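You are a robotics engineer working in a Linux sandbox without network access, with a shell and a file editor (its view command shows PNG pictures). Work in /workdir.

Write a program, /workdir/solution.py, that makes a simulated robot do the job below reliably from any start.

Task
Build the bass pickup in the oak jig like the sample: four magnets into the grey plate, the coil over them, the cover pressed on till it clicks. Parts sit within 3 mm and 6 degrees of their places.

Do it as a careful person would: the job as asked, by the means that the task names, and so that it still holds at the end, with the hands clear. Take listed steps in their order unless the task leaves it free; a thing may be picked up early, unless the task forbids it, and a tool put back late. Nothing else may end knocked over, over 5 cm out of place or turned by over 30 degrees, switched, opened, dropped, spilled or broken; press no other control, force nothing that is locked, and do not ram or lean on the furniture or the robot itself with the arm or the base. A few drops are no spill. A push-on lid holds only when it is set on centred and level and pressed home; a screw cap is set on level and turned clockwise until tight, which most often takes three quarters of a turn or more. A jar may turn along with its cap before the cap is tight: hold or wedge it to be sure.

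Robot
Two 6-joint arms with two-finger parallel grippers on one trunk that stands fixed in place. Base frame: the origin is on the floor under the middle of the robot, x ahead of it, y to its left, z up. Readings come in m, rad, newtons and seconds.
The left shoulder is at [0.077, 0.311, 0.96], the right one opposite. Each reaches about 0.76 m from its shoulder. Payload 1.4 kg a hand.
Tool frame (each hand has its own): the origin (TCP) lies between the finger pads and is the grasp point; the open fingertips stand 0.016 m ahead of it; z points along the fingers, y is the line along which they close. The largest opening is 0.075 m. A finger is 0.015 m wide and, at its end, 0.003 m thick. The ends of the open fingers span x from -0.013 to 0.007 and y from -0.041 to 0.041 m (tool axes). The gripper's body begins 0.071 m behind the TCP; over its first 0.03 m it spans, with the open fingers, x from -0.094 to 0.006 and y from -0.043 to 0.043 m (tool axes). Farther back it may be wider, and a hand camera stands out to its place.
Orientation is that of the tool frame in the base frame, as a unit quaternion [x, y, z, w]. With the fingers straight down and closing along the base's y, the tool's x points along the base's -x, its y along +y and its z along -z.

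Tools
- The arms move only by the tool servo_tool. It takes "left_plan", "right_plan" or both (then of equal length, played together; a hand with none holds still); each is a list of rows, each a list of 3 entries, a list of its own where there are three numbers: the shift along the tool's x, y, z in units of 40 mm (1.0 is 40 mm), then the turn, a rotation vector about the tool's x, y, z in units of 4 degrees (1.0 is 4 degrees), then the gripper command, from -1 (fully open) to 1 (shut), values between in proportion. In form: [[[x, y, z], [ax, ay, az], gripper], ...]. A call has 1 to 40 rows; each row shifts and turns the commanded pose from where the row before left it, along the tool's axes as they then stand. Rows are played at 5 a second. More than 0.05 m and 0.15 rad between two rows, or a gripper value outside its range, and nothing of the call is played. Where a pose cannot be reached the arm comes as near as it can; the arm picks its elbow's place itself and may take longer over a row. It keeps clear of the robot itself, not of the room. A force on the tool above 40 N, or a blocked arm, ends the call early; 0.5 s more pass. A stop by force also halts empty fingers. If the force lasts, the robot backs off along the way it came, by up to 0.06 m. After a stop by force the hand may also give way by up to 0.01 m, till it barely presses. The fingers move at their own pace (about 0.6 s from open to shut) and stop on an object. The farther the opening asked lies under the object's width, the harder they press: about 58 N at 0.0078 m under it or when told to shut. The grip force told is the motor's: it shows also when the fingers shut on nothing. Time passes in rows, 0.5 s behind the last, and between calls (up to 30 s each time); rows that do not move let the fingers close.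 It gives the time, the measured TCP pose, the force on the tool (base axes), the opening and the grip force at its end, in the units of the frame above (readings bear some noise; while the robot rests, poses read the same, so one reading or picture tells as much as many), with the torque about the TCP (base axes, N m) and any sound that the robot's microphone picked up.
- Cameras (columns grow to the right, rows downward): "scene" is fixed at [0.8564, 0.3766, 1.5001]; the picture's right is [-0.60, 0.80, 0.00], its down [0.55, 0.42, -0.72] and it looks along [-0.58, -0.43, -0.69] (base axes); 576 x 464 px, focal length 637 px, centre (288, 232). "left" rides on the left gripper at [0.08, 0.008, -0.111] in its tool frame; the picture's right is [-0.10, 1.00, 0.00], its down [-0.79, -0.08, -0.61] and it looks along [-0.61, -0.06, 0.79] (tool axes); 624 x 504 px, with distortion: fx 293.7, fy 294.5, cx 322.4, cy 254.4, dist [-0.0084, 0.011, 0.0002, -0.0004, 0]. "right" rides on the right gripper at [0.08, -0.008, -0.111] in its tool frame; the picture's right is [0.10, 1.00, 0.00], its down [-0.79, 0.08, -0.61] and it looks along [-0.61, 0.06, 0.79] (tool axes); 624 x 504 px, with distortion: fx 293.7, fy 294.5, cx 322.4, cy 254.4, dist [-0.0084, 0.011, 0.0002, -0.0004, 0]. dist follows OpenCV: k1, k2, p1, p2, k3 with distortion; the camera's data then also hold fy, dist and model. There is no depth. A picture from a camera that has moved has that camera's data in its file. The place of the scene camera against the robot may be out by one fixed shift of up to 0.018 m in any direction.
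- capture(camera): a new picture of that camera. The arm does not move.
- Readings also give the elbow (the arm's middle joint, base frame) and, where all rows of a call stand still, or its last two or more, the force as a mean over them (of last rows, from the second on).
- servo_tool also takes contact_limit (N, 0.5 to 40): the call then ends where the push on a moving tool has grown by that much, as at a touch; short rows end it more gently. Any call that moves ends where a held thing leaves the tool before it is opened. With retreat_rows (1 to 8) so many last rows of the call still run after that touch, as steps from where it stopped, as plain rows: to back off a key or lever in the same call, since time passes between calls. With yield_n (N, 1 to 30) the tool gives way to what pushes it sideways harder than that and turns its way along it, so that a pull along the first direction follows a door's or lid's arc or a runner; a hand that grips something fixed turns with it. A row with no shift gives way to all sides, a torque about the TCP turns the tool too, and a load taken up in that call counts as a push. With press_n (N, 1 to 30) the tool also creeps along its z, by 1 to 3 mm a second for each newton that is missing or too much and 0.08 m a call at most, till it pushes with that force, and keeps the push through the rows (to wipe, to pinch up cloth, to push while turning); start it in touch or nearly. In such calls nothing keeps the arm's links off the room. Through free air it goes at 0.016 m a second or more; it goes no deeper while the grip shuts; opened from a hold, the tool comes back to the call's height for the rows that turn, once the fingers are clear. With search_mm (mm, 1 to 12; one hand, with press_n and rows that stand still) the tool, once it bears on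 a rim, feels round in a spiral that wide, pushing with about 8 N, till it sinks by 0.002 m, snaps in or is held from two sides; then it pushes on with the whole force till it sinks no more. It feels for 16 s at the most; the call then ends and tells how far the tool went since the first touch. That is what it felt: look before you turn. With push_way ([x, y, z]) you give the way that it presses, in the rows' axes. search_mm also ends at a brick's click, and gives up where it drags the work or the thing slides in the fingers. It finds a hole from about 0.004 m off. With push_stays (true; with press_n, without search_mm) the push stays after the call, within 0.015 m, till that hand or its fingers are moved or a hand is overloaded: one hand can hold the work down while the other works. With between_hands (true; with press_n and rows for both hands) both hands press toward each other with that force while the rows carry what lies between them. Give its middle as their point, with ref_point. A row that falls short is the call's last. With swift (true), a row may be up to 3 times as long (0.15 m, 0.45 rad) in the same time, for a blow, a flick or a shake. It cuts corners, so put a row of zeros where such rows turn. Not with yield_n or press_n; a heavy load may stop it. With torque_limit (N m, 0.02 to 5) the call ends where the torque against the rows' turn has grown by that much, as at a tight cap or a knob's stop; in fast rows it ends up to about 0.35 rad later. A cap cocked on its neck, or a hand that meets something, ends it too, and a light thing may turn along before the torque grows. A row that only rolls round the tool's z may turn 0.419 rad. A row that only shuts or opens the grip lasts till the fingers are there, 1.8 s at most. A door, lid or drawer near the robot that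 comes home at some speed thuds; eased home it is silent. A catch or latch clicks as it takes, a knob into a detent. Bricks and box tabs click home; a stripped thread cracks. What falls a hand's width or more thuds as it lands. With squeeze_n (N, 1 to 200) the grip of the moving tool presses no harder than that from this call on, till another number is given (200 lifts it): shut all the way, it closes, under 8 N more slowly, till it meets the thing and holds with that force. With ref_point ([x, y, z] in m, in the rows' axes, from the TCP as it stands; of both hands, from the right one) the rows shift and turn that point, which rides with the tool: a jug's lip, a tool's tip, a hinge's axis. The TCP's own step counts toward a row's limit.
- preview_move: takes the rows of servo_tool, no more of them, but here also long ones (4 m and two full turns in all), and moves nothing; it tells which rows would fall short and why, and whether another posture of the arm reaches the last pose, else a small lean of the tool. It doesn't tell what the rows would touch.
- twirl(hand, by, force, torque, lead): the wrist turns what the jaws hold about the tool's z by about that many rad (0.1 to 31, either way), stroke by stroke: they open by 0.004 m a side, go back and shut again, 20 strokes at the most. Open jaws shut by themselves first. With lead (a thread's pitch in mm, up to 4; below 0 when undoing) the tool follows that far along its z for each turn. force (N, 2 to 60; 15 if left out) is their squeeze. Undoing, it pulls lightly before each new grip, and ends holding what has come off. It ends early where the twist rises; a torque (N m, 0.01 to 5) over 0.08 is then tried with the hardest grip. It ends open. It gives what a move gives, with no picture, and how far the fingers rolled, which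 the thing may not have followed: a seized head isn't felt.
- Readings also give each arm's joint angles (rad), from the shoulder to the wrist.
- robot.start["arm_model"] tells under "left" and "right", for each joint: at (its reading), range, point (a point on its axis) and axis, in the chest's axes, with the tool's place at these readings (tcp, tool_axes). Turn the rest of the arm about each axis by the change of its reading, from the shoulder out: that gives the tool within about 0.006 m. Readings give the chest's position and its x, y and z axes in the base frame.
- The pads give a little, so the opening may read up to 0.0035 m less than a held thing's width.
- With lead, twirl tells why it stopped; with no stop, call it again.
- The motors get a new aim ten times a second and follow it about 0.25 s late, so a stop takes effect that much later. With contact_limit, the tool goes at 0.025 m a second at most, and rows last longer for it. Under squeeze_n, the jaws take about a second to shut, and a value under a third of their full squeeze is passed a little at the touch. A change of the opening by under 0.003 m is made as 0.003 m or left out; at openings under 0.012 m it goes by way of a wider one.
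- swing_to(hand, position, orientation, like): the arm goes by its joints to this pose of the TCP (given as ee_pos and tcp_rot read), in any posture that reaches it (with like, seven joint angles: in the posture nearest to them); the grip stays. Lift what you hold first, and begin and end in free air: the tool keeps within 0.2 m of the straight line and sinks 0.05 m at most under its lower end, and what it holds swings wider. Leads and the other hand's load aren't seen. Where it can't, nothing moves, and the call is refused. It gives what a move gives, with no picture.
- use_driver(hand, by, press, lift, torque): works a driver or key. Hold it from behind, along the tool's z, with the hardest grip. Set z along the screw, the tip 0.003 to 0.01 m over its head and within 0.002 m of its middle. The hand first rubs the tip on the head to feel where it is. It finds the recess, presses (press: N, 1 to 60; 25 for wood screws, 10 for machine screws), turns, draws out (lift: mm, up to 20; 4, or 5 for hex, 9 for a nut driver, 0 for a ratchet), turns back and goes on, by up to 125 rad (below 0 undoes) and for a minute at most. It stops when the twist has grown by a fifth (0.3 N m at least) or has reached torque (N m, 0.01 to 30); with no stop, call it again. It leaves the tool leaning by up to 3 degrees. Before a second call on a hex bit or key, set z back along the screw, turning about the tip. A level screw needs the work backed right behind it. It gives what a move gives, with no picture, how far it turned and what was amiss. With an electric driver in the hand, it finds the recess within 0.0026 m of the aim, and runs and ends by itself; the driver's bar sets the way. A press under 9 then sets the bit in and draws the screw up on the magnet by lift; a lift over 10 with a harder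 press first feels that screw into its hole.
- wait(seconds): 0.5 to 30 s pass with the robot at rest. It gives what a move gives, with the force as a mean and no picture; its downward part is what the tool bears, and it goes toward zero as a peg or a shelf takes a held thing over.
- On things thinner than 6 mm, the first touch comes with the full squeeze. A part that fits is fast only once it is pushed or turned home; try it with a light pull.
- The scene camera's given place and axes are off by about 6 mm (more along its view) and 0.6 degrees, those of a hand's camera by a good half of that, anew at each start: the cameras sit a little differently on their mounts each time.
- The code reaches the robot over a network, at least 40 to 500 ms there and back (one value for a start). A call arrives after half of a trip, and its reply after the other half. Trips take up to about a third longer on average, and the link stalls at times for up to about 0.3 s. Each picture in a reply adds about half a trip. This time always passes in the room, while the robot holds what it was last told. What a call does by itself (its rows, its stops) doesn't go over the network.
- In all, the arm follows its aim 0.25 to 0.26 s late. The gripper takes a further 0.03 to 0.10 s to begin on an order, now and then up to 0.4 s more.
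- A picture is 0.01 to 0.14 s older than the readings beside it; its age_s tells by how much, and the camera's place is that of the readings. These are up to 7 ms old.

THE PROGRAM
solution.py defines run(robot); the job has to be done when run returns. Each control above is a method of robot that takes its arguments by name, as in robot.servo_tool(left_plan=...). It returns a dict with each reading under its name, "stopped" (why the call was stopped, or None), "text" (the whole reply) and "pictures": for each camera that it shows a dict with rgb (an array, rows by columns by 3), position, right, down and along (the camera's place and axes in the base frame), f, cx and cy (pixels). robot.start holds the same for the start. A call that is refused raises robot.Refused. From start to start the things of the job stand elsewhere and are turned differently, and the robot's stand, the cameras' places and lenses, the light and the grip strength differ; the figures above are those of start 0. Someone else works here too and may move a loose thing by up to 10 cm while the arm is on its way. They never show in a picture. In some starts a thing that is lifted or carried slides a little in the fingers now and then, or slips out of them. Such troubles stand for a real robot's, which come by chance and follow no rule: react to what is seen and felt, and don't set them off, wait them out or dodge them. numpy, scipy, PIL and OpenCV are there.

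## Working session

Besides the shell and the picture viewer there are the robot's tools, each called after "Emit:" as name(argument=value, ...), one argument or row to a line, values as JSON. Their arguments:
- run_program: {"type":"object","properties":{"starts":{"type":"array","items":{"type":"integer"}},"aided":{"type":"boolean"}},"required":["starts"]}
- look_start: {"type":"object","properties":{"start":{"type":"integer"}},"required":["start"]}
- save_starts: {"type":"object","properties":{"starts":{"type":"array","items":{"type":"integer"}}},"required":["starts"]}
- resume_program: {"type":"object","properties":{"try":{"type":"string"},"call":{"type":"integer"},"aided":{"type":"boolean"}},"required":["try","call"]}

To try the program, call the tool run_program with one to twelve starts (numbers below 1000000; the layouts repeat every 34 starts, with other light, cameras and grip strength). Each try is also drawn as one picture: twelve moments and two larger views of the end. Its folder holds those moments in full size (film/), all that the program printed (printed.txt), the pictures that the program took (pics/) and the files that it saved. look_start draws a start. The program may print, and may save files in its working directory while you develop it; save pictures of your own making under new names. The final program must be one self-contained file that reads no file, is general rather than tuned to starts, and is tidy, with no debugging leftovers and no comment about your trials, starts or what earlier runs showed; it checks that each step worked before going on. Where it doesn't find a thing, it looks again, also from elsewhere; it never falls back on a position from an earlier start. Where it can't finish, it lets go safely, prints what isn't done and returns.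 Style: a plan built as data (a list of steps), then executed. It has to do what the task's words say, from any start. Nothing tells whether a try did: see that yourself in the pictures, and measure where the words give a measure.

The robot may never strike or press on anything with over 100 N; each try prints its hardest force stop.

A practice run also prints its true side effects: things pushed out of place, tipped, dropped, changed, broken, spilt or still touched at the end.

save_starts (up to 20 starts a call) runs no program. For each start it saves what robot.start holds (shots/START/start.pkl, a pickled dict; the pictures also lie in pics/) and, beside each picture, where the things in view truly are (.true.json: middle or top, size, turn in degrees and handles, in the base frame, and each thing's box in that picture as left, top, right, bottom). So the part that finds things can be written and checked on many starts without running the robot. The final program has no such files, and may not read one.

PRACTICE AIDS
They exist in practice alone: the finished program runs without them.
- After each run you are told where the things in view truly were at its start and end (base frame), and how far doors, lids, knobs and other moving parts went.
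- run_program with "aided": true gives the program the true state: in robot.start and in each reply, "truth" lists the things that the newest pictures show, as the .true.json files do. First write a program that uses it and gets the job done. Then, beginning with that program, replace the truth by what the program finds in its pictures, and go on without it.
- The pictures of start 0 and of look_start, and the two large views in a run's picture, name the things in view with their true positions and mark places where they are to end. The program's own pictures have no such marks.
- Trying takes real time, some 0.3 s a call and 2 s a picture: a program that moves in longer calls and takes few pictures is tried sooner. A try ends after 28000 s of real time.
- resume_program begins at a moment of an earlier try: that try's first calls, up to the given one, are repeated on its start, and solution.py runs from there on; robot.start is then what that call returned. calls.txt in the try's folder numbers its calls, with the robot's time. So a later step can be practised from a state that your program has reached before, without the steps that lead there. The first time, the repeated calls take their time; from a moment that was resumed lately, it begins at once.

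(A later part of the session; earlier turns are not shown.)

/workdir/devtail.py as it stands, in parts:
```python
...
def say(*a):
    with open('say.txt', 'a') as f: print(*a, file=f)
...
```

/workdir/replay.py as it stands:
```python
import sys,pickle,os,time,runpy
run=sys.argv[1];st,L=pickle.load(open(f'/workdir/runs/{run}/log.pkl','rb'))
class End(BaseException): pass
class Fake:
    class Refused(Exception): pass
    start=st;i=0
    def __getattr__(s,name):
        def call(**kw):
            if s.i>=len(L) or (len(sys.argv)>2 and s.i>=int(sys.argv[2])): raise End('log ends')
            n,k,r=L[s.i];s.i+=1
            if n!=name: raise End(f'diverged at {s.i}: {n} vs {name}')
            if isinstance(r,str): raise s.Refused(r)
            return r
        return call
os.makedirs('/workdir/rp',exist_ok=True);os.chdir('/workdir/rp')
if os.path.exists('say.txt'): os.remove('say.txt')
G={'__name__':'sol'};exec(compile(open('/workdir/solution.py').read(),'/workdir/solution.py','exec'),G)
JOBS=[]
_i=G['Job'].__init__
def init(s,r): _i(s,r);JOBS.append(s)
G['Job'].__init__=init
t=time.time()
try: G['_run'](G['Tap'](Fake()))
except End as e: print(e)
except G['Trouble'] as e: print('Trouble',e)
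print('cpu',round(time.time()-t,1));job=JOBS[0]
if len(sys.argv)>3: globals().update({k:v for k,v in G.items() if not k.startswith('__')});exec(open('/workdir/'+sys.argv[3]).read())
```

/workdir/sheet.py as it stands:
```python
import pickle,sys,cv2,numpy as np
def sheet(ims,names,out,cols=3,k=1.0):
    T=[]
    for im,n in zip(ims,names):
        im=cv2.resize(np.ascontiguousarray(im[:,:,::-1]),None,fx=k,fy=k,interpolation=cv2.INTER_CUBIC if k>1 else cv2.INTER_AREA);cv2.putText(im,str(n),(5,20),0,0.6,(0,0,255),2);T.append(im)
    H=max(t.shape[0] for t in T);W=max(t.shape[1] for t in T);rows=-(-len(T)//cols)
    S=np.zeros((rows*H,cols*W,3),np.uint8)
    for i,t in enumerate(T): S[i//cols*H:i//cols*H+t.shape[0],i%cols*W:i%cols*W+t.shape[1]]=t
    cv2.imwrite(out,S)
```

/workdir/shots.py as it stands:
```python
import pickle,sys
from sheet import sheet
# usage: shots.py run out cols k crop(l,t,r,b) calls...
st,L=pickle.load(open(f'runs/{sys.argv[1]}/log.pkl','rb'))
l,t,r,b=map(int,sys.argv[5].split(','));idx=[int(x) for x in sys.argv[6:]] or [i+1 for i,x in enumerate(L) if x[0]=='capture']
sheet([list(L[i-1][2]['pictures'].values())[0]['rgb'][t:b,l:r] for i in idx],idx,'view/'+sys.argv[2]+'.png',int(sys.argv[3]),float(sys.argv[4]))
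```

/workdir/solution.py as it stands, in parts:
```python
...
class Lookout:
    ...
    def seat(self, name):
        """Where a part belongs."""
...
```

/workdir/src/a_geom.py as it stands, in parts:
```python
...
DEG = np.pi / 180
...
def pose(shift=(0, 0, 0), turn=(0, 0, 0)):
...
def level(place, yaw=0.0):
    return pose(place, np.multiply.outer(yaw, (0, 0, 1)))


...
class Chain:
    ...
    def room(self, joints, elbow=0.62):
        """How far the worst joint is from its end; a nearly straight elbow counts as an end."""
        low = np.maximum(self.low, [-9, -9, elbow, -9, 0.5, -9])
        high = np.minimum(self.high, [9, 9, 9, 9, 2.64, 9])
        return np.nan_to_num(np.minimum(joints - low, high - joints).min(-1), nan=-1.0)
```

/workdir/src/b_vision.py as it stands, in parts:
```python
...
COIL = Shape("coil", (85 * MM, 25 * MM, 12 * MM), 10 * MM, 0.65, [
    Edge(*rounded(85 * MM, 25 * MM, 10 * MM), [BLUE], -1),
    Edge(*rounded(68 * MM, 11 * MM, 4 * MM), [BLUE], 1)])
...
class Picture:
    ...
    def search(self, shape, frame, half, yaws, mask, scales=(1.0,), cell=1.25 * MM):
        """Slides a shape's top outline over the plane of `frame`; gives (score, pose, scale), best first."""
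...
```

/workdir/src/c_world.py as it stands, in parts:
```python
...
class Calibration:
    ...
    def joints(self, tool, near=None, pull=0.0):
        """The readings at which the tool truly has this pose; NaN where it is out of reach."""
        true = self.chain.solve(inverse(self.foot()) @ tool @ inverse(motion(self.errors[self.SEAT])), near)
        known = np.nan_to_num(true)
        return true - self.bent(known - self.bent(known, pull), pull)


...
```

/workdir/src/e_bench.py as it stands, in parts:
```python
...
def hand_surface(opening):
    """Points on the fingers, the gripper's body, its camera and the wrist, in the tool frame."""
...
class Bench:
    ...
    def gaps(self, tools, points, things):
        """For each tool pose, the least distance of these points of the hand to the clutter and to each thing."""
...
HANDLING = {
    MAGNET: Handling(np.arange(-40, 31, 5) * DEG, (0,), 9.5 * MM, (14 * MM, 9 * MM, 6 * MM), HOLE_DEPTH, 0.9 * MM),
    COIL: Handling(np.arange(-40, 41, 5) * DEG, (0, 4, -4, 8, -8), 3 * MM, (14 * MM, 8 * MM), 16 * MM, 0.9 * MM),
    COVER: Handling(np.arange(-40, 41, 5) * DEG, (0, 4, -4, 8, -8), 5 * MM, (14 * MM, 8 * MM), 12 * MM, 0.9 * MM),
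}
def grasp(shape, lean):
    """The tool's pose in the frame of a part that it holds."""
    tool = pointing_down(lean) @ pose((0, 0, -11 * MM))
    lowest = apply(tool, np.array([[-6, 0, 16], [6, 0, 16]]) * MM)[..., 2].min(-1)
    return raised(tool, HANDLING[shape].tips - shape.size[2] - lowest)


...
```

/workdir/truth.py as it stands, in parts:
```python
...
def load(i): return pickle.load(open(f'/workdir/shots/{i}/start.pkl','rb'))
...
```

```bash
cd /workdir && cat > scan.py <<'EOF'
import re,sys,glob,numpy as np
for d in sorted(sum([glob.glob('runs/%s_start*'%a) for a in sys.argv[1:]],[])):
    try: T=open(d+'/say.txt').read().split('\n')
    except: continue
    cur='';out={}
    for l in T:
        if l.startswith('FIT') or l.startswith('relay'): cur=' '.join(l.split()[:3])
        m=re.match(r'  load ([\d.]+) ([\d.]+) \[(.*)\] ([\d.]+)',l)
        if m:
            v=np.array(m.group(3).split(),float);out.setdefault(cur,[]).append((float(m.group(2)),*v,float(m.group(4))))
    print(d[5:],end=' ')
    for k,v in out.items():
        v=np.array(v);g=v[v[:,0]>0.3]
        if len(g)>1:
            dv=g[1:,1:7]-g[1,1:7];i=np.abs(dv).argmax(0);e=dv[i,range(6)]
            print('| %s %d/%d r%.0f x%.1f z%.1f'%(k.split()[1][:3],len(g),len(v),e[1],e[3],e[5]),end=' ')
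        else: print('| %s %d/%d'%(k.split()[1][:3],len(g),len(v)),end=' ')
    print()
EOF
python3 scan.py 024 025 026 027 028 029; ls runs | tr '\n' ' '
```

```text
024_start156 
025_start156 
026_start156 
027_start154 
027_start156 
028_start154 | mag 6/6 r-0 x0.0 z0.1 | mag 7/7 r-0 x-0.0 z-0.1 | mag 10/10 r0 x-0.4 z0.1 | mag 5/5 r-0 x-0.0 z0.0 | 0.3 3/3 r5 x0.2 z0.1 | coi 7/7 r9 x0.1 z0.5 | cov 7/7 r-11 x0.1 z-0.7 
028_start156 | mag 0/7 | mag 6/6 r-0 x-0.1 z-0.1 | mag 6/6 r-0 x-0.2 z0.1 | mag 5/5 r-0 x-0.0 z-0.1 
029_start136 | mag 7/7 r-0 x0.0 z0.1 | mag 10/11 r0 x-0.0 z-0.1 | mag 6/6 r-0 x-0.0 z0.0 | mag 7/7 r0 x-0.0 z-0.0 | coi 8/8 r3 x-2.0 z0.7 | cov 8/8 r-42 x-1.6 z-3.0 
029_start139 | mag 5/5 r0 x0.0 z-0.1 | mag 5/6 r-0 x0.0 z0.1 | mag 16/16 r-0 x-0.3 z0.2 | mag 4/6 r-0 x-0.0 z0.3 
029_start141 | mag 7/15 r-0 x0.2 z0.2 | mag 8/16 r0 x0.1 z0.2 | mag 12/12 r-0 x0.2 z0.3 | mag 7/9 r-0 x0.1 z0.6 | coi 8/8 r-6 x-0.3 z1.1 | cov 10/10 r14 x-0.8 z1.4 
029_start146 | mag 0/16 | mag 7/7 r-0 x-0.0 z-0.1 | mag 7/7 r-0 x-0.0 z0.0 | 0.0 3/3 r-0 x0.1 z0.1 | mag 10/10 r0 x0.0 z0.1 | coi 8/8 r-16 x-0.2 z0.5 | cov 7/7 r2 x0.9 z-0.8 
029_start156 | mag 0/7 | mag 6/6 r-0 x-0.0 z-0.1 | mag 12/12 r0 x-0.2 z0.1 | mag 7/7 r-0 x-0.0 z0.0 | coi 8/8 r-10 x0.8 z-0.4 | cov 7/7 r-9 x0.1 z-1.3 
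029_start157 | mag 7/7 r-0 x0.0 z0.1 | mag 6/6 r-0 x-0.0 z-0.0 | mag 6/6 r-0 x-0.0 z0.0 | mag 4/5 r-0 x0.0 z0.0 | 0.0 3/3 r-16 x0.1 z-0.6 | coi 8/8 r7 x0.1 z0.2 
029_start159 | mag 14/15 r0 x0.1 z0.1 | mag 5/5 r-0 x-0.2 z0.1 | mag 12/12 r-0 x-0.4 z0.2 | mag 12/12 r-0 x-0.4 z0.2 | coi 7/7 r4 x0.6 z-0.3 | cov 15/15 r36 x-0.4 z-2.9 
029_start166 | mag 16/16 r-0 x0.0 z0.1 | mag 0/7 | mag 0/6 | 0.6 3/3 r-0 x0.0 z-0.0 | mag 8/9 r-0 x0.0 z0.0 | coi 8/8 r-2 x0.7 z-0.3 | cov 8/8 r8 x0.1 z-1.0 
003_start0 004_start4 005_start20 006_start4 007_start29 007_start4 008_start29 009_start0 010_start0 011_start0 012_start0 013_start0 014_start4 015_start4 016_start102 016_start103 016_start104 016_start105 016_start106 016_start107 016_start108 016_start109 016_start110 016_start111 016_start112 016_start113 017_start113 018_start113 019_start113 020_start113 021_start113 022_start136 022_start137 022_start139 022_start141 022_start146 022_start154 022_start156 022_start165 023_start165 024_start156 025_start156 026_start156 027_start154 027_start156 028_start154 028_start156 029_start136 029_start139 029_start141 029_start146 029_start156 029_start157 029_start159 029_start166 
```

```bash
cd /workdir && cat > scan2.py <<'EOF'
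import pickle,sys,glob,numpy as np
# things that show at a new place although no hand is near
for d in sorted(sum([glob.glob('runs/%s_start*'%a) for a in sys.argv[1:]],[])):
    try: st,L=pickle.load(open(d+'/log.pkl','rb'))
    except Exception as e: continue
    known=[(t['name'],np.array(t['centre'])) for t in st.get('truth',[])]
    ev=[];hands=[]
    for i,(n,kw,r) in enumerate(L):
        if isinstance(r,str): continue
        if 'right_ee_pos' in r: hands=[np.array(r[h+'_ee_pos']) for h in ('left','right') if h+'_ee_pos' in r]
        elif 'left_ee_pos' in r: hands=[np.array(r['left_ee_pos'])]
        for t in r.get('truth',[]):
            c=np.array(t['centre'])
            if any(n==t['name'] and np.linalg.norm(c-k)<0.003 for n,k in known): continue
            near=min([np.linalg.norm(c-h) for h in hands] or [9])
            known.append((t['name'],c))
            if near>0.04: ev.append((i+1,t['name'].split()[-1],(c*1000).round().astype(int).tolist(),round(near,2)))
    print(d[5:],len(L),ev[:6])
EOF
python3 scan2.py 022 028 029 016 021 023; python3 - <<'EOF'
import pickle
st,L=pickle.load(open('/workdir/runs/029_start141/log.pkl','rb'))
for t in st['truth']: print(t)
EOF
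```

```text
016_start102 18 [(5, 'offcut', [730, -190, 822], np.float64(0.35)), (5, 'stamp', [650, 40, 839], np.float64(0.35)), (5, 'block', [810, -60, 815], np.float64(0.44)), (7, 'tin', [810, 50, 810], np.float64(0.42)), (7, 'sample', [720, 220, 806], np.float64(0.43)), (9, 'applicator', [950, -100, 814], np.float64(0.43))]
016_start103 18 [(5, 'block', [760, -210, 815], np.float64(0.39)), (5, 'tin', [760, -100, 810], np.float64(0.4)), (5, 'sample', [670, 70, 806], np.float64(0.4)), (9, 'applicator', [900, -250, 814], np.float64(0.44)), (13, 'pickup', [740, 340, 807], np.float64(0.4))]
016_start104 18 [(5, 'block', [810, -60, 815], np.float64(0.44)), (7, 'tin', [810, 50, 810], np.float64(0.42)), (7, 'sample', [720, 220, 806], np.float64(0.43)), (9, 'applicator', [950, -100, 814], np.float64(0.45)), (13, 'card', [680, 360, 800], np.float64(0.37))]
016_start105 18 [(5, 'offcut', [730, -240, 822], np.float64(0.37)), (5, 'block', [810, -110, 815], np.float64(0.44)), (7, 'sample', [720, 170, 806], np.float64(0.4)), (7, 'tin', [810, 0, 810], np.float64(0.41)), (9, 'applicator', [950, -150, 814], np.float64(0.43)), (13, 'card', [680, 310, 800], np.float64(0.35))]
016_start106 18 [(5, 'block', [710, -110, 815], np.float64(0.35)), (5, 'tin', [710, 0, 810], np.float64(0.39)), (13, 'pickup', [690, 440, 807], np.float64(0.42)), (13, 'knob', [810, 255, 811], np.float64(0.44)), (14, 'plate', [810, 250, 801], np.float64(0.44))]
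016_start107 16 [(5, 'offcut', [730, -340, 822], np.float64(0.39)), (5, 'block', [810, -210, 815], np.float64(0.43)), (5, 'sample', [720, 70, 806], np.float64(0.43)), (5, 'tin', [810, -100, 810], np.float64(0.44)), (9, 'applicator', [950, -250, 814], np.float64(0.44)), (13, 'pickup', [790, 340, 807], np.float64(0.44))]
016_start108 18 [(5, 'lid', [635, -15, 814], np.float64(0.32)), (5, 'pad', [637, -15, 806], np.float64(0.33)), (5, 'offcut', [730, -140, 822], np.float64(0.35)), (5, 'stamp', [650, 90, 839], np.float64(0.38)), (7, 'block', [810, -10, 815], np.float64(0.4)), (7, 'tin', [810, 100, 810], np.float64(0.43))]
016_start109 18 [(5, 'offcut', [730, -240, 822], np.float64(0.37)), (5, 'block', [810, -110, 815], np.float64(0.44)), (7, 'sample', [720, 170, 806], np.float64(0.4)), (7, 'tin', [810, 0, 810], np.float64(0.41)), (9, 'applicator', [950, -150, 814], np.float64(0.43)), (13, 'card', [680, 310, 800], np.float64(0.35))]
016_start110 18 [(5, 'offcut', [730, -240, 822], np.float64(0.36)), (6, 'block', [810, -110, 815], np.float64(0.44)), (7, 'sample', [720, 170, 806], np.float64(0.4)), (7, 'tin', [810, 0, 810], np.float64(0.42)), (9, 'applicator', [950, -150, 814], np.float64(0.44)), (13, 'card', [680, 310, 800], np.float64(0.35))]
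016_start111 18 [(7, 'block', [810, -10, 815], np.float64(0.4)), (7, 'tin', [810, 100, 810], np.float64(0.43)), (9, 'sample', [720, 270, 806], np.float64(0.36)), (9, 'applicator', [950, -50, 814], np.float64(0.42)), (14, 'card', [680, 410, 800], np.float64(0.4))]
016_start112 16 [(5, 'plate', [585, -50, 817], np.float64(0.28)), (5, 'lid', [685, -115, 814], np.float64(0.33)), (5, 'pad', [687, -115, 806], np.float64(0.33)), (5, 'stamp', [700, -10, 839], np.float64(0.36)), (5, 'offcut', [780, -240, 822], np.float64(0.4)), (7, 'sample', [770, 170, 806], np.float64(0.43))]
016_start113 18 [(5, 'block', [760, -160, 815], np.float64(0.38)), (5, 'tin', [760, -50, 810], np.float64(0.41)), (5, 'sample', [670, 120, 806], np.float64(0.44)), (7, 'card', [630, 260, 800], np.float64(0.41)), (9, 'applicator', [900, -200, 814], np.float64(0.44)), (14, 'pickup', [740, 390, 807], np.float64(0.42))]
022_start136 260 [(5, 'offcut', [730, -190, 822], np.float64(0.35)), (9, 'block', [810, -60, 815], np.float64(0.42)), (11, 'tin', [810, 50, 810], np.float64(0.42)), (11, 'sample', [720, 220, 806], np.float64(0.42)), (18, 'card', [680, 360, 800], np.float64(0.33)), (28, 'plate', [910, 300, 801], np.float64(0.41))]
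022_start137 256 [(5, 'block', [760, -210, 815], np.float64(0.37)), (5, 'tin', [760, -100, 810], np.float64(0.4)), (5, 'sample', [670, 70, 806], np.float64(0.43)), (13, 'applicator', [900, -250, 814], np.float64(0.44)), (17, 'pickup', [740, 340, 807], np.float64(0.36)), (83, 'knob', [860, 155, 811], np.float64(0.42))]
022_start139 101 [(5, 'offcut', [730, -240, 822], np.float64(0.34)), (5, 'stamp', [650, -10, 839], np.float64(0.35)), (5, 'block', [810, -110, 815], np.float64(0.44)), (11, 'sample', [720, 170, 806], np.float64(0.4)), (11, 'tin', [810, 0, 810], np.float64(0.42)), (13, 'applicator', [950, -150, 814], np.float64(0.43))]
022_start141 150 [(5, 'offcut', [730, -340, 822], np.float64(0.35)), (5, 'block', [810, -210, 815], np.float64(0.41)), (5, 'tin', [810, -100, 810], np.float64(0.43)), (9, 'sample', [720, 70, 806], np.float64(0.41)), (13, 'applicator', [950, -250, 814], np.float64(0.44)), (17, 'pickup', [790, 340, 807], np.float64(0.41))]
022_start146 162 [(5, 'plate', [585, -50, 817], np.float64(0.29)), (5, 'lid', [685, -115, 814], np.float64(0.33)), (5, 'pad', [687, -115, 806], np.float64(0.33)), (5, 'stamp', [700, -10, 839], np.float64(0.38)), (5, 'offcut', [780, -240, 822], np.float64(0.39)), (11, 'sample', [770, 170, 806], np.float64(0.43))]
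022_start154 24 [(5, 'plate', [585, -100, 817], np.float64(0.26)), (5, 'lid', [685, -165, 814], np.float64(0.31)), (5, 'pad', [687, -165, 806], np.float64(0.32)), (5, 'stamp', [700, -60, 839], np.float64(0.36)), (5, 'offcut', [780, -290, 822], np.float64(0.39)), (11, 'tin', [860, -50, 810], np.float64(0.45))]
022_start156 141 [(5, 'lid', [685, -165, 814], np.float64(0.31)), (5, 'pad', [687, -165, 806], np.float64(0.32)), (5, 'stamp', [700, -60, 839], np.float64(0.35)), (5, 'offcut', [780, -290, 822], np.float64(0.39)), (11, 'sample', [770, 120, 806], np.float64(0.41)), (13, 'block', [860, -160, 815], np.float64(0.31))]
022_start165 235 [(5, 'pickup', [480, -100, 814], np.float64(0.22)), (5, 'offcut', [680, -140, 822], np.float64(0.31)), (5, 'lid', [585, -15, 814], np.float64(0.32)), (5, 'pad', [587, -15, 806], np.float64(0.32)), (5, 'plate', [485, 50, 817], np.float64(0.33)), (5, 'stamp', [600, 90, 839], np.float64(0.39))]
023_start165 10 []
028_start154 318 [(5, 'plate', [585, -100, 817], np.float64(0.27)), (5, 'lid', [685, -165, 814], np.float64(0.32)), (5, 'pad', [687, -165, 806], np.float64(0.32)), (5, 'stamp', [700, -60, 839], np.float64(0.36)), (5, 'offcut', [780, -290, 822], np.float64(0.38)), (11, 'tin', [860, -50, 810], np.float64(0.45))]
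028_start156 220 [(5, 'lid', [685, -165, 814], np.float64(0.31)), (5, 'pad', [687, -165, 806], np.float64(0.32)), (5, 'stamp', [700, -60, 839], np.float64(0.35)), (5, 'offcut', [780, -290, 822], np.float64(0.39)), (11, 'sample', [770, 120, 806], np.float64(0.41)), (15, 'card', [730, 260, 800], np.float64(0.36))]
029_start136 308 [(5, 'offcut', [730, -190, 822], np.float64(0.35)), (9, 'block', [810, -60, 815], np.float64(0.42)), (11, 'tin', [810, 50, 810], np.float64(0.41)), (11, 'sample', [720, 220, 806], np.float64(0.42)), (16, 'card', [680, 360, 800], np.float64(0.33)), (29, 'beaker', [970, 0, 855], np.float64(0.43))]
029_start139 252 [(5, 'offcut', [730, -240, 822], np.float64(0.35)), (5, 'stamp', [650, -10, 839], np.float64(0.35)), (5, 'block', [810, -110, 815], np.float64(0.44)), (11, 'sample', [720, 170, 806], np.float64(0.4)), (11, 'tin', [810, 0, 810], np.float64(0.41)), (15, 'card', [680, 310, 800], np.float64(0.32))]
029_start141 392 [(5, 'offcut', [730, -340, 822], np.float64(0.34)), (5, 'block', [810, -210, 815], np.float64(0.41)), (5, 'tin', [810, -100, 810], np.float64(0.44)), (9, 'sample', [720, 70, 806], np.float64(0.42)), (15, 'pickup', [790, 340, 807], np.float64(0.4)), (29, 'applicator', [950, -250, 814], np.float64(0.45))]
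029_start146 380 [(5, 'plate', [585, -50, 817], np.float64(0.29)), (5, 'lid', [685, -115, 814], np.float64(0.33)), (5, 'pad', [687, -115, 806], np.float64(0.34)), (5, 'stamp', [700, -10, 839], np.float64(0.38)), (5, 'offcut', [780, -240, 822], np.float64(0.39)), (11, 'sample', [770, 170, 806], np.float64(0.43))]
029_start156 301 [(5, 'lid', [685, -165, 814], np.float64(0.31)), (5, 'pad', [687, -165, 806], np.float64(0.32)), (5, 'stamp', [700, -60, 839], np.float64(0.35)), (5, 'offcut', [780, -290, 822], np.float64(0.39)), (11, 'sample', [770, 120, 806], np.float64(0.41)), (15, 'card', [730, 260, 800], np.float64(0.36))]
029_start157 657 [(9, 'stamp', [700, 90, 839], np.float64(0.4)), (12, 'block', [860, -10, 815], np.float64(0.45)), (15, 'sample', [770, 270, 806], np.float64(0.38)), (15, 'card', [730, 410, 800], np.float64(0.38)), (23, 'tin', [860, 100, 810], np.float64(0.33)), (48, 'pickup', [840, 540, 807], np.float64(0.38))]
029_start159 373 [(5, 'stamp', [700, -110, 839], np.float64(0.33)), (5, 'offcut', [780, -340, 822], np.float64(0.39)), (9, 'sample', [770, 70, 806], np.float64(0.45)), (11, 'card', [730, 210, 800], np.float64(0.42)), (23, 'tin', [860, -100, 810], np.float64(0.37)), (23, 'block', [860, -210, 815], np.float64(0.4))]
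029_start166 346 [(5, 'lid', [685, -115, 814], np.float64(0.33)), (5, 'pad', [687, -115, 806], np.float64(0.34)), (5, 'stamp', [700, -10, 839], np.float64(0.38)), (5, 'offcut', [780, -240, 822], np.float64(0.39)), (11, 'sample', [770, 170, 806], np.float64(0.43)), (15, 'card', [730, 310, 800], np.float64(0.35))]
{'name': 'copper coil', 'centre': [0.404, -0.144, 0.806], 'size': [0.085, 0.025, 0.012], 'yaw': 63.0, 'tilt': 0, 'foot_top_z': [0.8, 0.812]}
{'name': 'rod magnet', 'centre': [0.466, -0.205, 0.81], 'size': [0.01, 0.01, 0.021], 'yaw': -117.0, 'tilt': 0, 'foot_top_z': [0.8, 0.821]}
{'name': 'rod magnet', 'centre': [0.372, -0.03, 0.81], 'size': [0.01, 0.01, 0.021], 'yaw': 150.0, 'tilt': 0, 'foot_top_z': [0.8, 0.821]}
{'name': 'rod magnet', 'centre': [0.581, 0.008, 0.81], 'size': [0.01, 0.01, 0.021], 'yaw': 66.0, 'tilt': 0, 'foot_top_z': [0.8, 0.821]}
{'name': 'rod magnet', 'centre': [0.421, -0.066, 0.81], 'size': [0.01, 0.01, 0.021], 'yaw': 115.0, 'tilt': 0, 'foot_top_z': [0.8, 0.821]}
{'name': 'black pickup cover', 'centre': [0.521, -0.045, 0.808], 'size': [0.092, 0.031, 0.016], 'yaw': -163.0, 'tilt': 0, 'foot_top_z': [0.8, 0.815]}
{'name': 'grey bobbin plate', 'centre': [0.535, -0.15, 0.817], 'size': [0.096, 0.034, 0.007], 'yaw': -90.0, 'tilt': 0, 'foot_top_z': [0.814, 0.821]}
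{'name': 'mounted sample pickup', 'centre': [0.53, -0.3, 0.814], 'size': [0.104, 0.066, 0.029], 'yaw': -90.0, 'tilt': 0, 'foot_top_z': [0.8, 0.829]}
{'name': 'ink pad lid', 'centre': [0.635, -0.215, 0.814], 'handles': [[0.595, -0.215, 0.814]], 'moves': 'turns', 'axis': [0.0, 1.0, 0.0], 'pivot': [0.672, -0.215, 0.809], 'now': -0.0, 'shut_open': [0.0, 115.0]}
{'name': 'black ink pad', 'centre': [0.637, -0.215, 0.806], 'size': [0.108, 0.074, 0.012], 'yaw': -90.0, 'tilt': 0, 'foot_top_z': [0.8, 0.812]}
{'name': 'rubber stamp', 'centre': [0.65, -0.11, 0.839], 'size': [0.062, 0.032, 0.078], 'yaw': -90.0, 'tilt': 0, 'foot_top_z': [0.8, 0.878], 'handles': [[0.65, -0.11, 0.861]]}
{'name': 'white index card', 'centre': [0.68, 0.21, 0.8], 'size': [0.127, 0.076, 0.0], 'yaw': -90.0, 'tilt': 0, 'foot_top_z': [0.8, 0.8]}
```

```bash
cd /workdir && sed -i "s/            c=np.array(t\['centre'\])/            c=np.array(t['centre'])\n            if t['name'] not in ('copper coil','rod magnet','black pickup cover'): continue/; s/round(near,2)/float(round(near,2))/; s/    print(d\[5:\],len(L),ev\[:6\])/    if ev: print(d[5:],len(L),ev[:3])/" scan2.py && python3 scan2.py 0[012][0-9]
```

```text
022_start146 162 [(160, 'magnet', [311, -23, 11], 0.82), (161, 'magnet', [319, -12, 5], 0.85)]
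029_start166 346 [(250, 'magnet', [586, -40, 826], 0.05)]
```

```bash
cd /workdir && grep -n -B3 -m1 "TROUBLE" runs/029_start139/say.txt | cut -c1-120; grep -B12 -m1 "TROUBLE" runs/029_start139/say.txt | grep "^   #" | tail -1 | cut -c1-60
cat > t13.py <<'EOF'
thing=[t for t in job.loose if t.shape is COIL][0]
print('jig',job.jig.place,'coil',thing.place,[(t.shape.name,t.place.round(3)) for t in job.loose])
others=[o for o in job.things if o is not thing]
leans=HANDLING[COIL].leans[::2]
for arm in job.arms:
  print(arm.hand,arm.calibration.errors[:9])
  for yaw in (0,180):
    for tilt in (-8,0,8):
      tools=thing.pose@level((0,0,0),yaw*DEG)@pose(turn=(tilt*DEG,0,0))@grasp(COIL,leans)
      q=arm.calibration.joints(tools)
      print(yaw,tilt,arm.chain.room(q),(job.bench.gaps(tools,hand_surface(0.033),others).min(-1)*1000).round().astype(int).tolist())
EOF
```

```text
604-STEP lay the coil over the magnets
605-direct [inf]
606-relay inf 0.8329123880429488 [0.4  0.05 0.81]
607:TROUBLE neither arm can bring the coil to the jig
```

```bash
cd /workdir && head -604 runs/029_start139/say.txt | grep "^   #" | tail -1 | cut -c1-40; N=$(head -604 runs/029_start139/say.txt | grep "^   #" | tail -1 | sed 's/ *#\([0-9]*\).*/\1/'); python3 replay.py 029_start139 $N t13.py
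```

```text
   #221 capture right
neither arm can bring the coil to the jig
log ends
cpu 46.8
jig [ 1.56  0.55 -0.05] coil [1.43 0.58 0.17] [('coil', array([1.43, 0.58, 0.17])), ('cover', array([ 0.12,  0.46, -0.05]))]
right [-0.03 -0.02  0.01 -0.05 -0.05 -0.02 -0.04 -0.   -0.01]
0 -8 [-1. -1. -1. -1. -1. -1. -1. -1. -1.] [5, 5, 5, 5, 5, 5, 5, 5, -11]
0 0 [-1. -1. -1. -1. -1. -1. -1. -1. -1.] [8, 8, 8, 8, 8, 8, 8, 8, -5]
0 8 [-1. -1. -1. -1. -1. -1. -1. -1. -1.] [5, 5, 5, 5, 5, 5, 5, 5, -11]
180 -8 [-1. -1. -1. -1. -1. -1. -1. -1. -1.] [5, 5, 5, 5, 5, 5, 5, 5, -11]
180 0 [-1. -1. -1. -1. -1. -1. -1. -1. -1.] [8, 8, 8, 8, 8, 8, 8, 8, -5]
180 8 [-1. -1. -1. -1. -1. -1. -1. -1. -1.] [5, 5, 5, 5, 5, 5, 5, 5, -11]
left [ 0.01  0.   -0.03 -0.05  0.02 -0.06 -0.02 -0.04 -0.05]
0 -8 [-1.   -0.1   0.11  0.21  0.25  0.24 -0.91 -0.81 -0.6 ] [5, 5, 5, 5, 5, 5, 5, 5, -11]
0 0 [-1. -1. -1. -1. -1. -1. -1. -1. -1.] [8, 8, 8, 8, 8, 8, 8, 8, -5]
0 8 [-1. -1. -1. -1. -1. -1. -1. -1. -1.] [5, 5, 5, 5, 5, 5, 5, 5, -11]
180 -8 [-1. -1. -1. -1. -1. -1. -1. -1. -1.] [5, 5, 5, 5, 5, 5, 5, 5, -11]
180 0 [-1. -1. -1. -1. -1. -1. -1. -1. -1.] [8, 8, 8, 8, 8, 8, 8, 8, -5]
180 8 [-2.66 -2.73 -2.79 -2.85 -2.91 -2.97 -1.   -1.   -1.  ] [5, 5, 5, 5, 5, 5, 5, 5, -11]
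```

```bash
cd /workdir && for s in 136 159; do sed -n '/^FIT cover/,/^STEP press/p' runs/029_start$s/say.txt | grep -v "^   #.*servo\|^   #.*swing\|^       [a-z]" | cut -c1-100 | sed 's/ *TRUE.*cover/T/' | awk '/capture/{c=$1;next} /^T/{t=$0;next} {print c, $0, t; t=""}' | cut -c1-130; done
```

```text
 FIT cover cover left cost 3.40 1.92 1.82 lean 20 yaws -75 88 tilt -4 0.045 0.045 
#252   aim [1.88 0.6  0.36] 1.88 [ 7.42 16.61  4.23 -7.05 -8.    4.36] 
#255   aim [ 0.79 -0.21 -0.15] 0.79 [ 8.05 16.6   5.03 -6.05 -8.92  4.86] 
#255   seat [ 1.18  4.41  8.59 -1.62  0.41  0.05] 
#258   load 0.82 0.78 [0.18 4.42 3.78 1.3  0.02 0.73] 0.0302 T [448, 182, 808] y-73 t0
#260   load 0.82 0.77 [ 0.45 -2.1   0.42  0.04 -0.06 -0.4 ] 0.0302 T [448, 182, 839] y-73 t0
#262   load 0.82 0.83 [  0.05 -40.22  -3.59  -1.19   0.06  -2.64] 0.0302 T [532, 0, 853] y90 t4
#265   load 0.82 0.74 [ -0.41 -44.48  -5.01  -1.24   0.17  -3.05] 0.0302 T [535, -1, 843] y90 t4
#265   aim [-0.49 -1.94  0.87] 1.9400000000000002 [ 8.28 17.27  4.18 -4.55  4.2   7.05] 
#268   load 0.82 0.64 [ -0.72 -39.61  -4.42  -1.08   0.16  -3.38] 0.0302 T [534, 0, 843] y90 t5
#268   aim [-1.8  -2.05  0.45] 2.0500000000000003 [  6.54  10.68  19.18 -15.4    5.46   5.69] 
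#271   load 0.82 0.62 [  0.4  -12.38  -8.88  -1.53   0.3   -1.4 ] 0.0302 T [535, 2, 842] y90 t4
#271   aim [ 0.16  1.55 -0.11] 1.55 [ 4.28 16.19  8.99 -8.61  5.06  2.99] 
#274   load 0.84 0.67 [-0.66 -9.86 -1.42 -1.5   0.62 -1.22] 0.0302 T [535, 0, 832] y90 t4 magnet [535, -9, 827] y119 t2 magnet 
#274   over seat 5.6538218532200535 [ 0.09 -0.46  5.65] 
#276      TRUE magnet [535, -9, 827] y118 t2 magnet [536, 10, 827] y-23 t2 
#276   load 0.83 0.66 [-0.66  0.8  -0.59 -0.9   0.7  -1.98] 0.0302 
#276   over seat finally 5.699085849563135 
#288   fitted 3 True [29.07 -0.25 16.  ] -0.0 T [536, 0, 830] y90 t0 magnet [535, 29, 826] y-77 t0 magnet 
#288   fitted 2 True [10.14 -0.39 16.  ] -0.0 
#288   fitted 1 True [-9.06 -0.33 16.  ] -0.1 
#288   fitted 0 True [-28.53  -0.56  16.  ] 0.1 
#288   fitted coil True [ 0.73 -0.35 12.  ] 0.2 
#288   fitted cover True [ 0.34 -0.5  15.5 ] 0.1 
#288 STEP press the cover till it clicks 
 FIT cover cover right cost 1.37 0.01 1.32 lean 20 yaws 93 -90 tilt 8 0.045 0.045 
#295   aim [0.74 0.18 0.21] 0.74 [  3.78  13.3    7.82 -16.6   -8.12   3.11] 
#298   aim [ 0.65 -0.14  1.07] 0.65 [  4.13  15.69   4.7  -12.71  -8.03   2.71] 
#298   seat [ 4.91  6.19  0.81  0.62  0.9  -1.72] 
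#301   load 0.82 0.8 [ 0.27  2.83 -2.63 -0.44 -0.1   1.42] 0.0302 T [402, -96, 808] y93 t0
#303   load 0.82 0.9 [ -0.6  -14.63   0.9   -0.1    0.07  -4.19] 0.03 T [400, -98, 835] y93 t2
#305   load 0.85 0.76 [  0.36 -31.52   2.44  -0.34   0.17  -6.73] 0.0298 T [586, -146, 853] y-90 t9
#308   load 0.83 0.6 [ 0.44  3.22  3.01 -0.28  0.19 -6.81] 0.0298 T [587, -149, 843] y-90 t8 magnet [585, -159, 826] y-88 t
#308   aim [ 1.88 -0.73  4.16] 1.95 [  4.53  18.1    2.3  -10.39   3.36   3.39] 
#311   load 0.85 0.74 [-0.51  1.74  3.11 -0.32  0.15 -7.12] 0.0298 T [583, -149, 839] y-90 t7 magnet [585, -159, 826] y-88 t0 magn
#311   aim [-2.19 -0.41  0.52] 2.25 [ 6.11 21.72  3.72 -9.21  5.12  6.27] 
#314   load 0.82 0.46 [ -0.21 -36.49   1.58  -0.28   0.02  -3.87] 0.0298 T [585, -148, 838] y-91 t7 magnet [586, -178, 826] y63 t0
#314   aim [ 0.13  1.02 -1.01] 1.02 [  6.47  22.78   3.05 -13.17   5.7    7.56] 
#317   load 0.82 0.73 [  0.3  -15.89   1.82  -0.21   0.14  -7.05] 0.0298 T [587, -146, 843] y-91 t8 magnet [585, -140, 826] y-70 t
#317   over seat 20.121502251000067 [ 2.09  2.94 20.12] 
#322   load 0.83 0.71 [-0.7  10.62  1.59 -0.3   0.1  -6.62] 0.0298 T [587, -148, 843] y-90 t8 magnet [585, -121, 826] y69 t0
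#322   aim [1.8  0.41 4.48] 1.9 [  5.63  19.68   7.32 -16.     5.78   5.  ] 
#325   load 0.83 0.46 [ 0.56 21.74  7.65 -0.36 -0.37 -5.7 ] 0.0298 T [585, -149, 836] y-90 t8 magnet [586, -121, 826] y69 t0
#325   aim [-0.11 -0.15 -2.44] 0.19 [  7.32  20.12  14.14 -18.91  12.03   7.81] 
#328   load 0.82 0.58 [ -0.11 -50.9    2.33  -0.46  -0.12  -5.17] 0.0298 T [584, -148, 835] y-90 t7
#328   aim [-1.06  0.74 -3.34] 1.13 [  7.21  18.44  13.36 -17.19  11.31   9.14] 
#331   load 0.83 0.72 [-0.47  2.72  1.63 -0.23  0.11 -6.85] 0.0298 T [587, -148, 843] y-91 t8 magnet [585, -121, 826] y69 t0 magne
#331   over seat 19.509668953962667 [ 1.39  0.58 19.51] 
#336   load 0.83 0.56 [ 0.19 10.58  6.43 -0.34 -0.14 -6.04] 0.0298 T [584, -149, 837] y-91 t7 magnet [586, -121, 826] y69 t0
#336   aim [-0.62  0.85 -1.33] 0.85 [  6.24  16.64  11.45 -15.6   10.45   9.49] 
#339   load 0.83 0.68 [-0.45  1.73  3.17 -0.37  0.08 -6.56] 0.0298 T [585, -150, 839] y-90 t8
#339   aim [0.19 0.42 0.54] 0.42000000000000004 [  5.01  18.6    4.65 -10.69   9.88   4.1 ] 
#342   load 0.82 0.36 [ -0.57 -27.7    3.59  -0.38  -0.14  -2.91] 0.0298 T [584, -149, 832] y-90 t7 magnet [584, -121, 828] y69 t7
#342   over seat 9.417982255529367 [-0.79 -0.23  9.42] 
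#344   load 0.82 0.48 [-0.55  0.47  2.13  0.01 -0.24 -4.39] 0.0298 T [584, -149, 832] y-91 t7
#344   over seat finally 8.511167162133404 
#353   fitted 3 True [29.02 -0.11 16.  ] -0.0 T [585, -150, 830] y-90 t0 magnet [585, -121, 826] y69 t0
#353   fitted 2 True [10.   -0.24 16.  ] -0.1 
#353   fitted 1 True [-9.19 -0.03 16.  ] -0.1 
#353   fitted 0 True [-28.34   0.11  16.  ] -0.0 
#353   fitted coil True [ 1.19  0.02 12.  ] -0.2 
#353   fitted cover True [ 0.17 -0.27 15.5 ] -0.6 
#353 STEP press the cover till it clicks 
```

```bash
cd /workdir && python3 shots.py 029_start159 a 3 1.6 200,130,450,380 301 303 305 311 325 342
```

```text
(no output)
```

View /workdir/view/a.png

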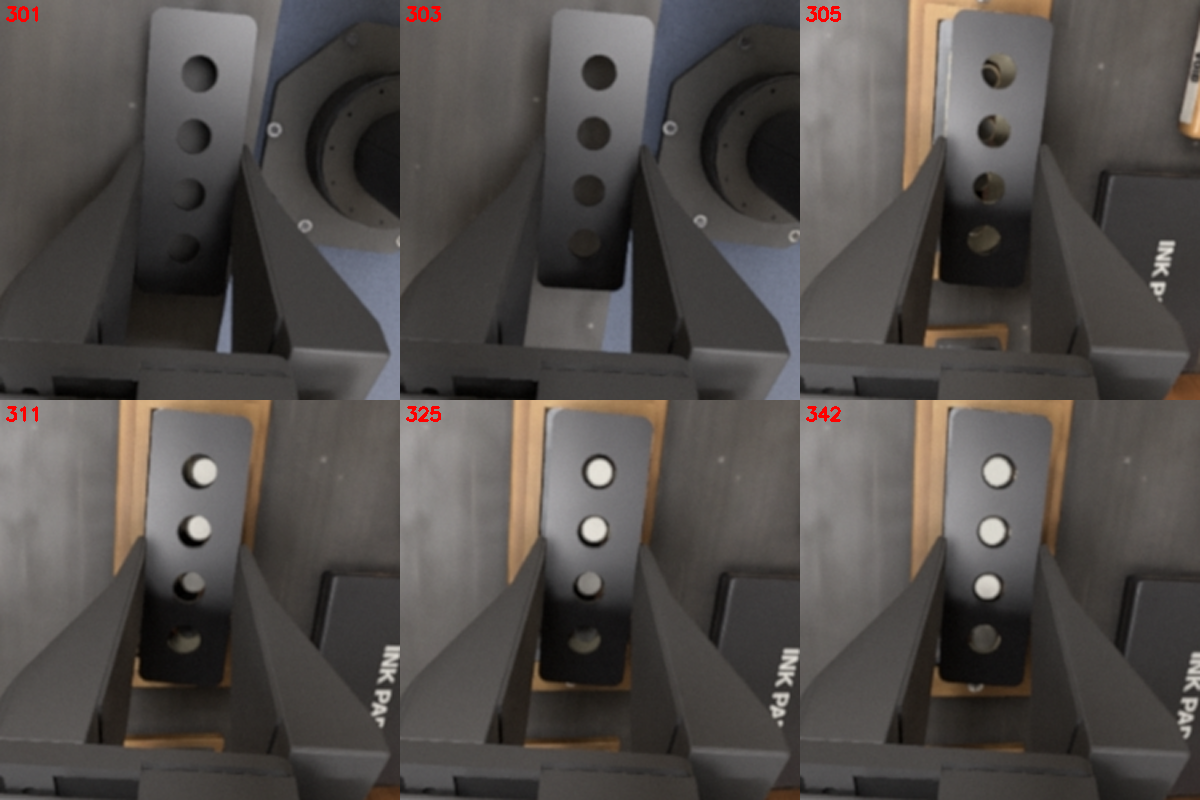

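```bash
cd /workdir && cat > inhand.py <<'EOF'
import pickle,re,sys
from sheet import sheet
ims=[];names=[]
for run,k in (('029_start141',0),('029_start136',0),('029_start156',0),('029_start159',1),('029_start166',1)):
    T=open(f'runs/{run}/say.txt').read().split('\nFIT magnet')[k+1].split('\nSTEP')[0]
    lean=re.search(r'lean (\S+)',T).group(1);cur=None;idx=[]
    for l in T.split('\n'):
        m=re.match(r'   #(\d+) capture',l)
        if m: cur=int(m.group(1))
        if l.startswith('  load'): idx.append(cur)
    st,L=pickle.load(open(f'runs/{run}/log.pkl','rb'))
    for i in (idx[0],idx[1],idx[2],idx[3],idx[-1]):
        h=list(L[i-1][2]['pictures'])[0];c=322 if h=='right' else 322
        ims.append(L[i-1][2]['pictures'][h]['rgb'][205:275,c-35:c+35]);names.append('%s %s %d'%(run[-3:],lean,i))
sheet(ims,names,'view/a.png',5,3.2)
EOF
python3 inhand.py
```

```text
(no output)
```

View /workdir/view/a.png

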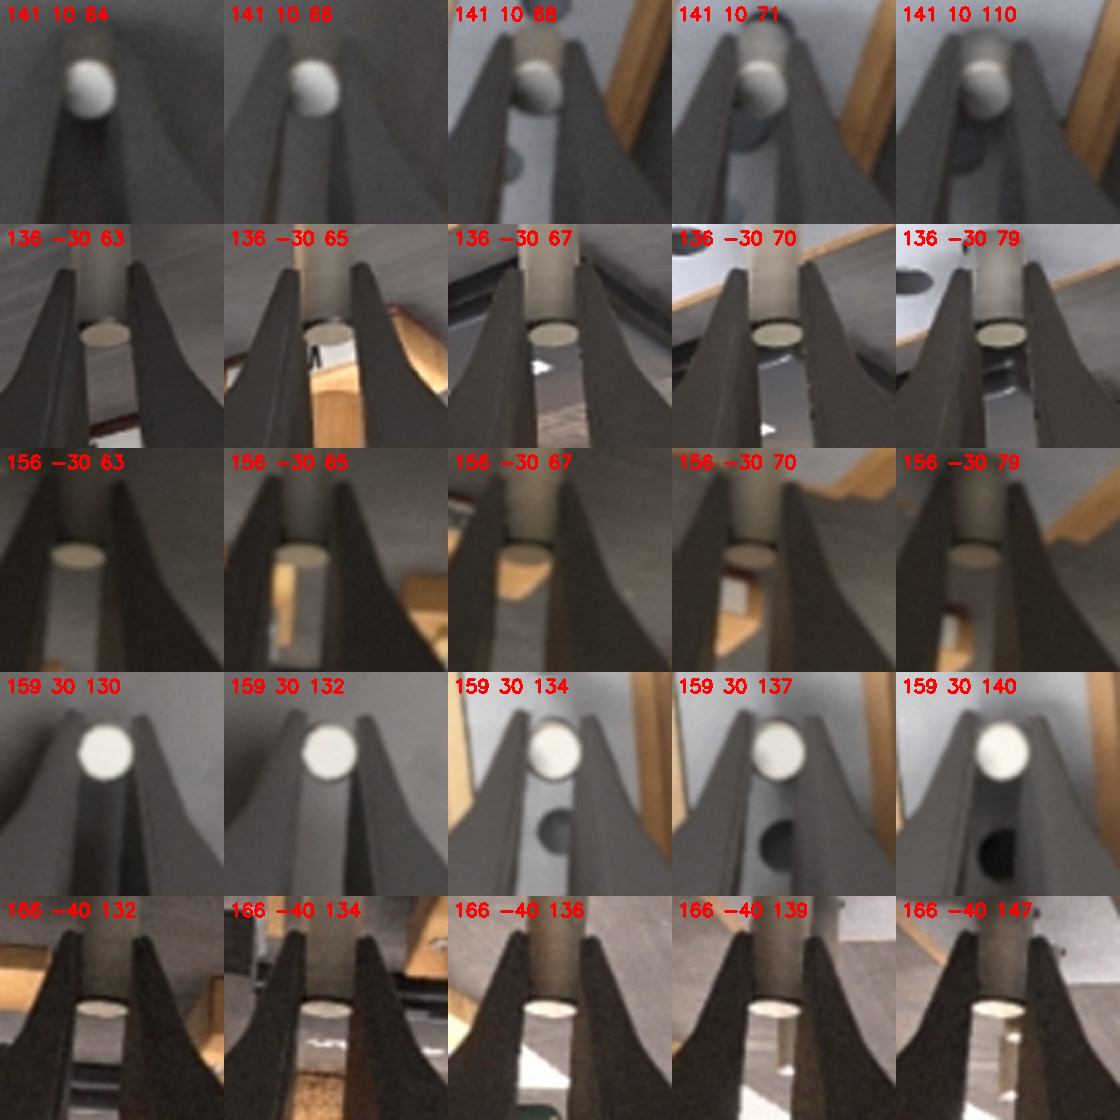

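```bash
cd /workdir && awk '/^FIT coil/{f=1} f&&/over seat/{g=1} g{print} /TROUBLE/{if(g)exit}' runs/029_start157/say.txt | grep -v "servo\|swing" | cut -c1-140 | tail -32; awk '/^FIT coil/{f=1} f&&/over seat/{g=1} g{print} /TROUBLE/{if(g)exit}' runs/029_start157/say.txt | grep capture | tail -4 | sed 's/ *#\([0-9]*\).*/\1/' | xargs python3 shots.py 029_start157 a 4 1.1 190,0,460,300
```

```text
       magnet seen 1.00 found 0.92 ok dc 1.7 [-0.   0.  -0.   0.2 -0.1  0.2] [ 88.5 581.4  43.3]
       magnet seen 1.00 found 1.00 ok dc 6.7 [ 0.  -0.  -0.   0.2  0.3  0.4] [ 88.5 581.5  62.4]
       coil seen 0.75 found 0.88 ok dc 3.5 [ 0.1 -6.5  0.1  0.8  0.3 -1.1] [ 88.8 581.2  33.1]
   #244 capture left
       jig seen 0.47 found 1.00 ok dc -2.5 [ 4.2  6.  -4.1 -0.6 -0.4 -0.5] [ 88.5 580.5  34.5]
       sample seen 1.00 found 0.94 ok dc 8.2 [ 8.4  1.6 -2.8 -1.7 -1.  -0.2] [  88.4  582.7 -115.6]
       cover seen 0.98 found 0.97 ok dc 0.9 [ 2.9 -0.7  0.7 -0.3  0.2 -0. ] [ 97.2 465.2 -69.8]
       magnet seen 1.00 found 0.71 ok dc 10.2 [-0.1  0.1 -0.  -0.8 -1.9 -0.7] [ 88.5 580.2   5.9]
       magnet seen 1.00 found 0.71 ok dc 0.6 [ 0.  -0.  -0.  -0.2 -0.4 -0.4] [ 88.5 580.6  24.4]
       magnet seen 1.00 found 0.88 ok dc 0.6 [-0.  -0.   0.  -0.4 -1.  -0.8] [ 88.5 581.3  43.2]
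       magnet seen 1.00 found 0.58 REJECTED dc 0.0 [ 0.  -0.   0.   8.9 -2.7 -0.5] [ 88.5 581.4  62.4]
   #246 capture left
       jig seen 0.51 found 0.99 ok dc 4.8 [-1.9  6.8 -9.   0.6  0.6 -0.1] [ 88.5 580.5  34.5]
       sample seen 1.00 found 0.97 ok dc 5.6 [13.4  1.1 -0.5 -0.3 -0.3  0.3] [  88.4  582.7 -115.7]
       magnet seen 1.00 found 0.83 REJECTED dc -0.0 [-0.   0.  -0.  -8.3 -4.5 -0.2] [ 88.5 580.2   5.9]
       magnet seen 1.00 found 0.67 ok dc 0.5 [ 0.  -0.   0.   0.2 -0.9 -0.6] [ 88.5 580.6  24.4]
       magnet seen 1.00 found 0.67 ok dc 1.3 [ 0.1 -0.1 -0.   0.3 -0.9 -0.6] [ 88.5 581.3  43.2]
       magnet seen 0.88 found 0.76 REJECTED dc -0.0 [-0.1  0.  -0.   8.   4.3 -0.4] [ 88.5 581.4  62.4]
   #248 capture left
       jig seen 0.51 found 0.95 ok dc -6.2 [-9.5  4.3 -4.7 -0.8  0.1  1.7] [ 88.5 580.5  34.4]
       sample seen 1.00 found 0.92 ok dc 7.1 [ 5.9 -3.1 -2.5 -2.  -0.4 -0.2] [  88.4  582.7 -115.7]
       cover seen 1.00 found 1.00 ok dc 2.0 [-0.6 -2.3 -0.2  0.1 -0.4  0.1] [ 97.2 465.2 -69.9]
       magnet seen 1.00 found 0.54 REJECTED dc -0.0 [ 0.1 -0.1  0.   4.2 -7.5 -0.2] [ 88.5 580.3   5.8]
       magnet seen 1.00 found 0.75 ok dc 3.9 [ 0.1 -0.2  0.  -1.7 -0.5 -0.8] [ 88.5 580.6  24.3]
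       magnet seen 1.00 found 0.75 ok dc 3.1 [ 0.  -0.1 -0.  -1.7 -0.6 -0.8] [ 88.5 581.3  43.1]
       magnet seen 1.00 found 0.75 ok dc 3.8 [ 0.1 -0.1  0.  -0.9 -0.4 -0.5] [ 88.5 581.4  62.2]
  fitted 0 False [-28.52  -0.55  16.  ] 0.0
  fitted 1 False [-10.    -0.41  16.  ] 0.0
  fitted 2 False [ 8.79 -0.57 16.  ] 0.0
  fitted 3 False [27.94 -0.17 16.  ] 0.0
  fitted coil False [-1.35 -0.74 12.  ] 0.4
TROUBLE the coil does not show in its seat
```

View /workdir/view/a.png

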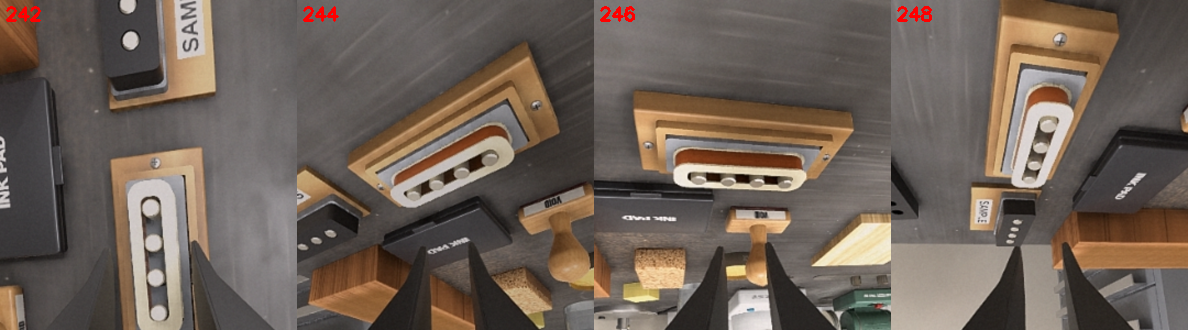

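```bash
cd /workdir && cp solution.py old/sol_029.py && cat > dump.py <<'EOF'
import sys,pickle,os,time
# dump.py RUN solution : replays a run and stores the state at every observe()
run=sys.argv[1];st,L=pickle.load(open(f'/workdir/runs/{run}/log.pkl','rb'))
class End(BaseException): pass
class Fake:
    class Refused(Exception): pass
    start=st;i=0
    def __getattr__(s,name):
        def call(**kw):
            if s.i>=len(L): raise End('log ends')
            n,k,r=L[s.i];s.i+=1
            if n!=name: raise End(f'diverged at {s.i}: {n} vs {name}')
            if isinstance(r,str): raise s.Refused(r)
            return r
        return call
G={'__name__':'sol'};exec(compile(open(sys.argv[2]).read(),'sol','exec'),G);G['say']=lambda *a:None
F=Fake();out=[];_o=G['Lookout'].observe
def observe(s,arm,*a,**k):
    v=_o(s,arm,*a,**k)
    out.append(dict(i=F.i,hand=arm.hand,camera=v.camera,tool=v.tool,mount=arm.calibration.mount.copy(),opening=arm.opening,jig=s.jig and s.jig.pose,anchored=s.jig in v.sightings,
      things=[(t.shape.name,t.pose) for t in s.things],fitted={k:t.pose for k,t in s.fitted.items()},caller=sys._getframe(1).f_code.co_name,
      load=arm.load and (arm.load.shape.name,arm.load.seat.copy(),arm.load.seen.copy())))
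    return v
G['Lookout'].observe=observe
try: G['_run'](G['Tap'](F))
except End as e: print(e)
pickle.dump(out,open(f'/workdir/runs/{run}/views.pkl','wb'));print(run,len(out))
EOF
export OMP_NUM_THREADS=1 OPENBLAS_NUM_THREADS=1; ls -d runs/029_* | sed 's/runs.//' | timeout 570 xargs -P2 -I{} python3 dump.py {} old/sol_029.py | grep -v "^the\|^not\|^no \|^neither\|^Not"
```

```text
029_start136 107
029_start139 84
029_start141 132
029_start146 128
029_start156 106
029_start159 125
029_start166 118
029_start157 263
```

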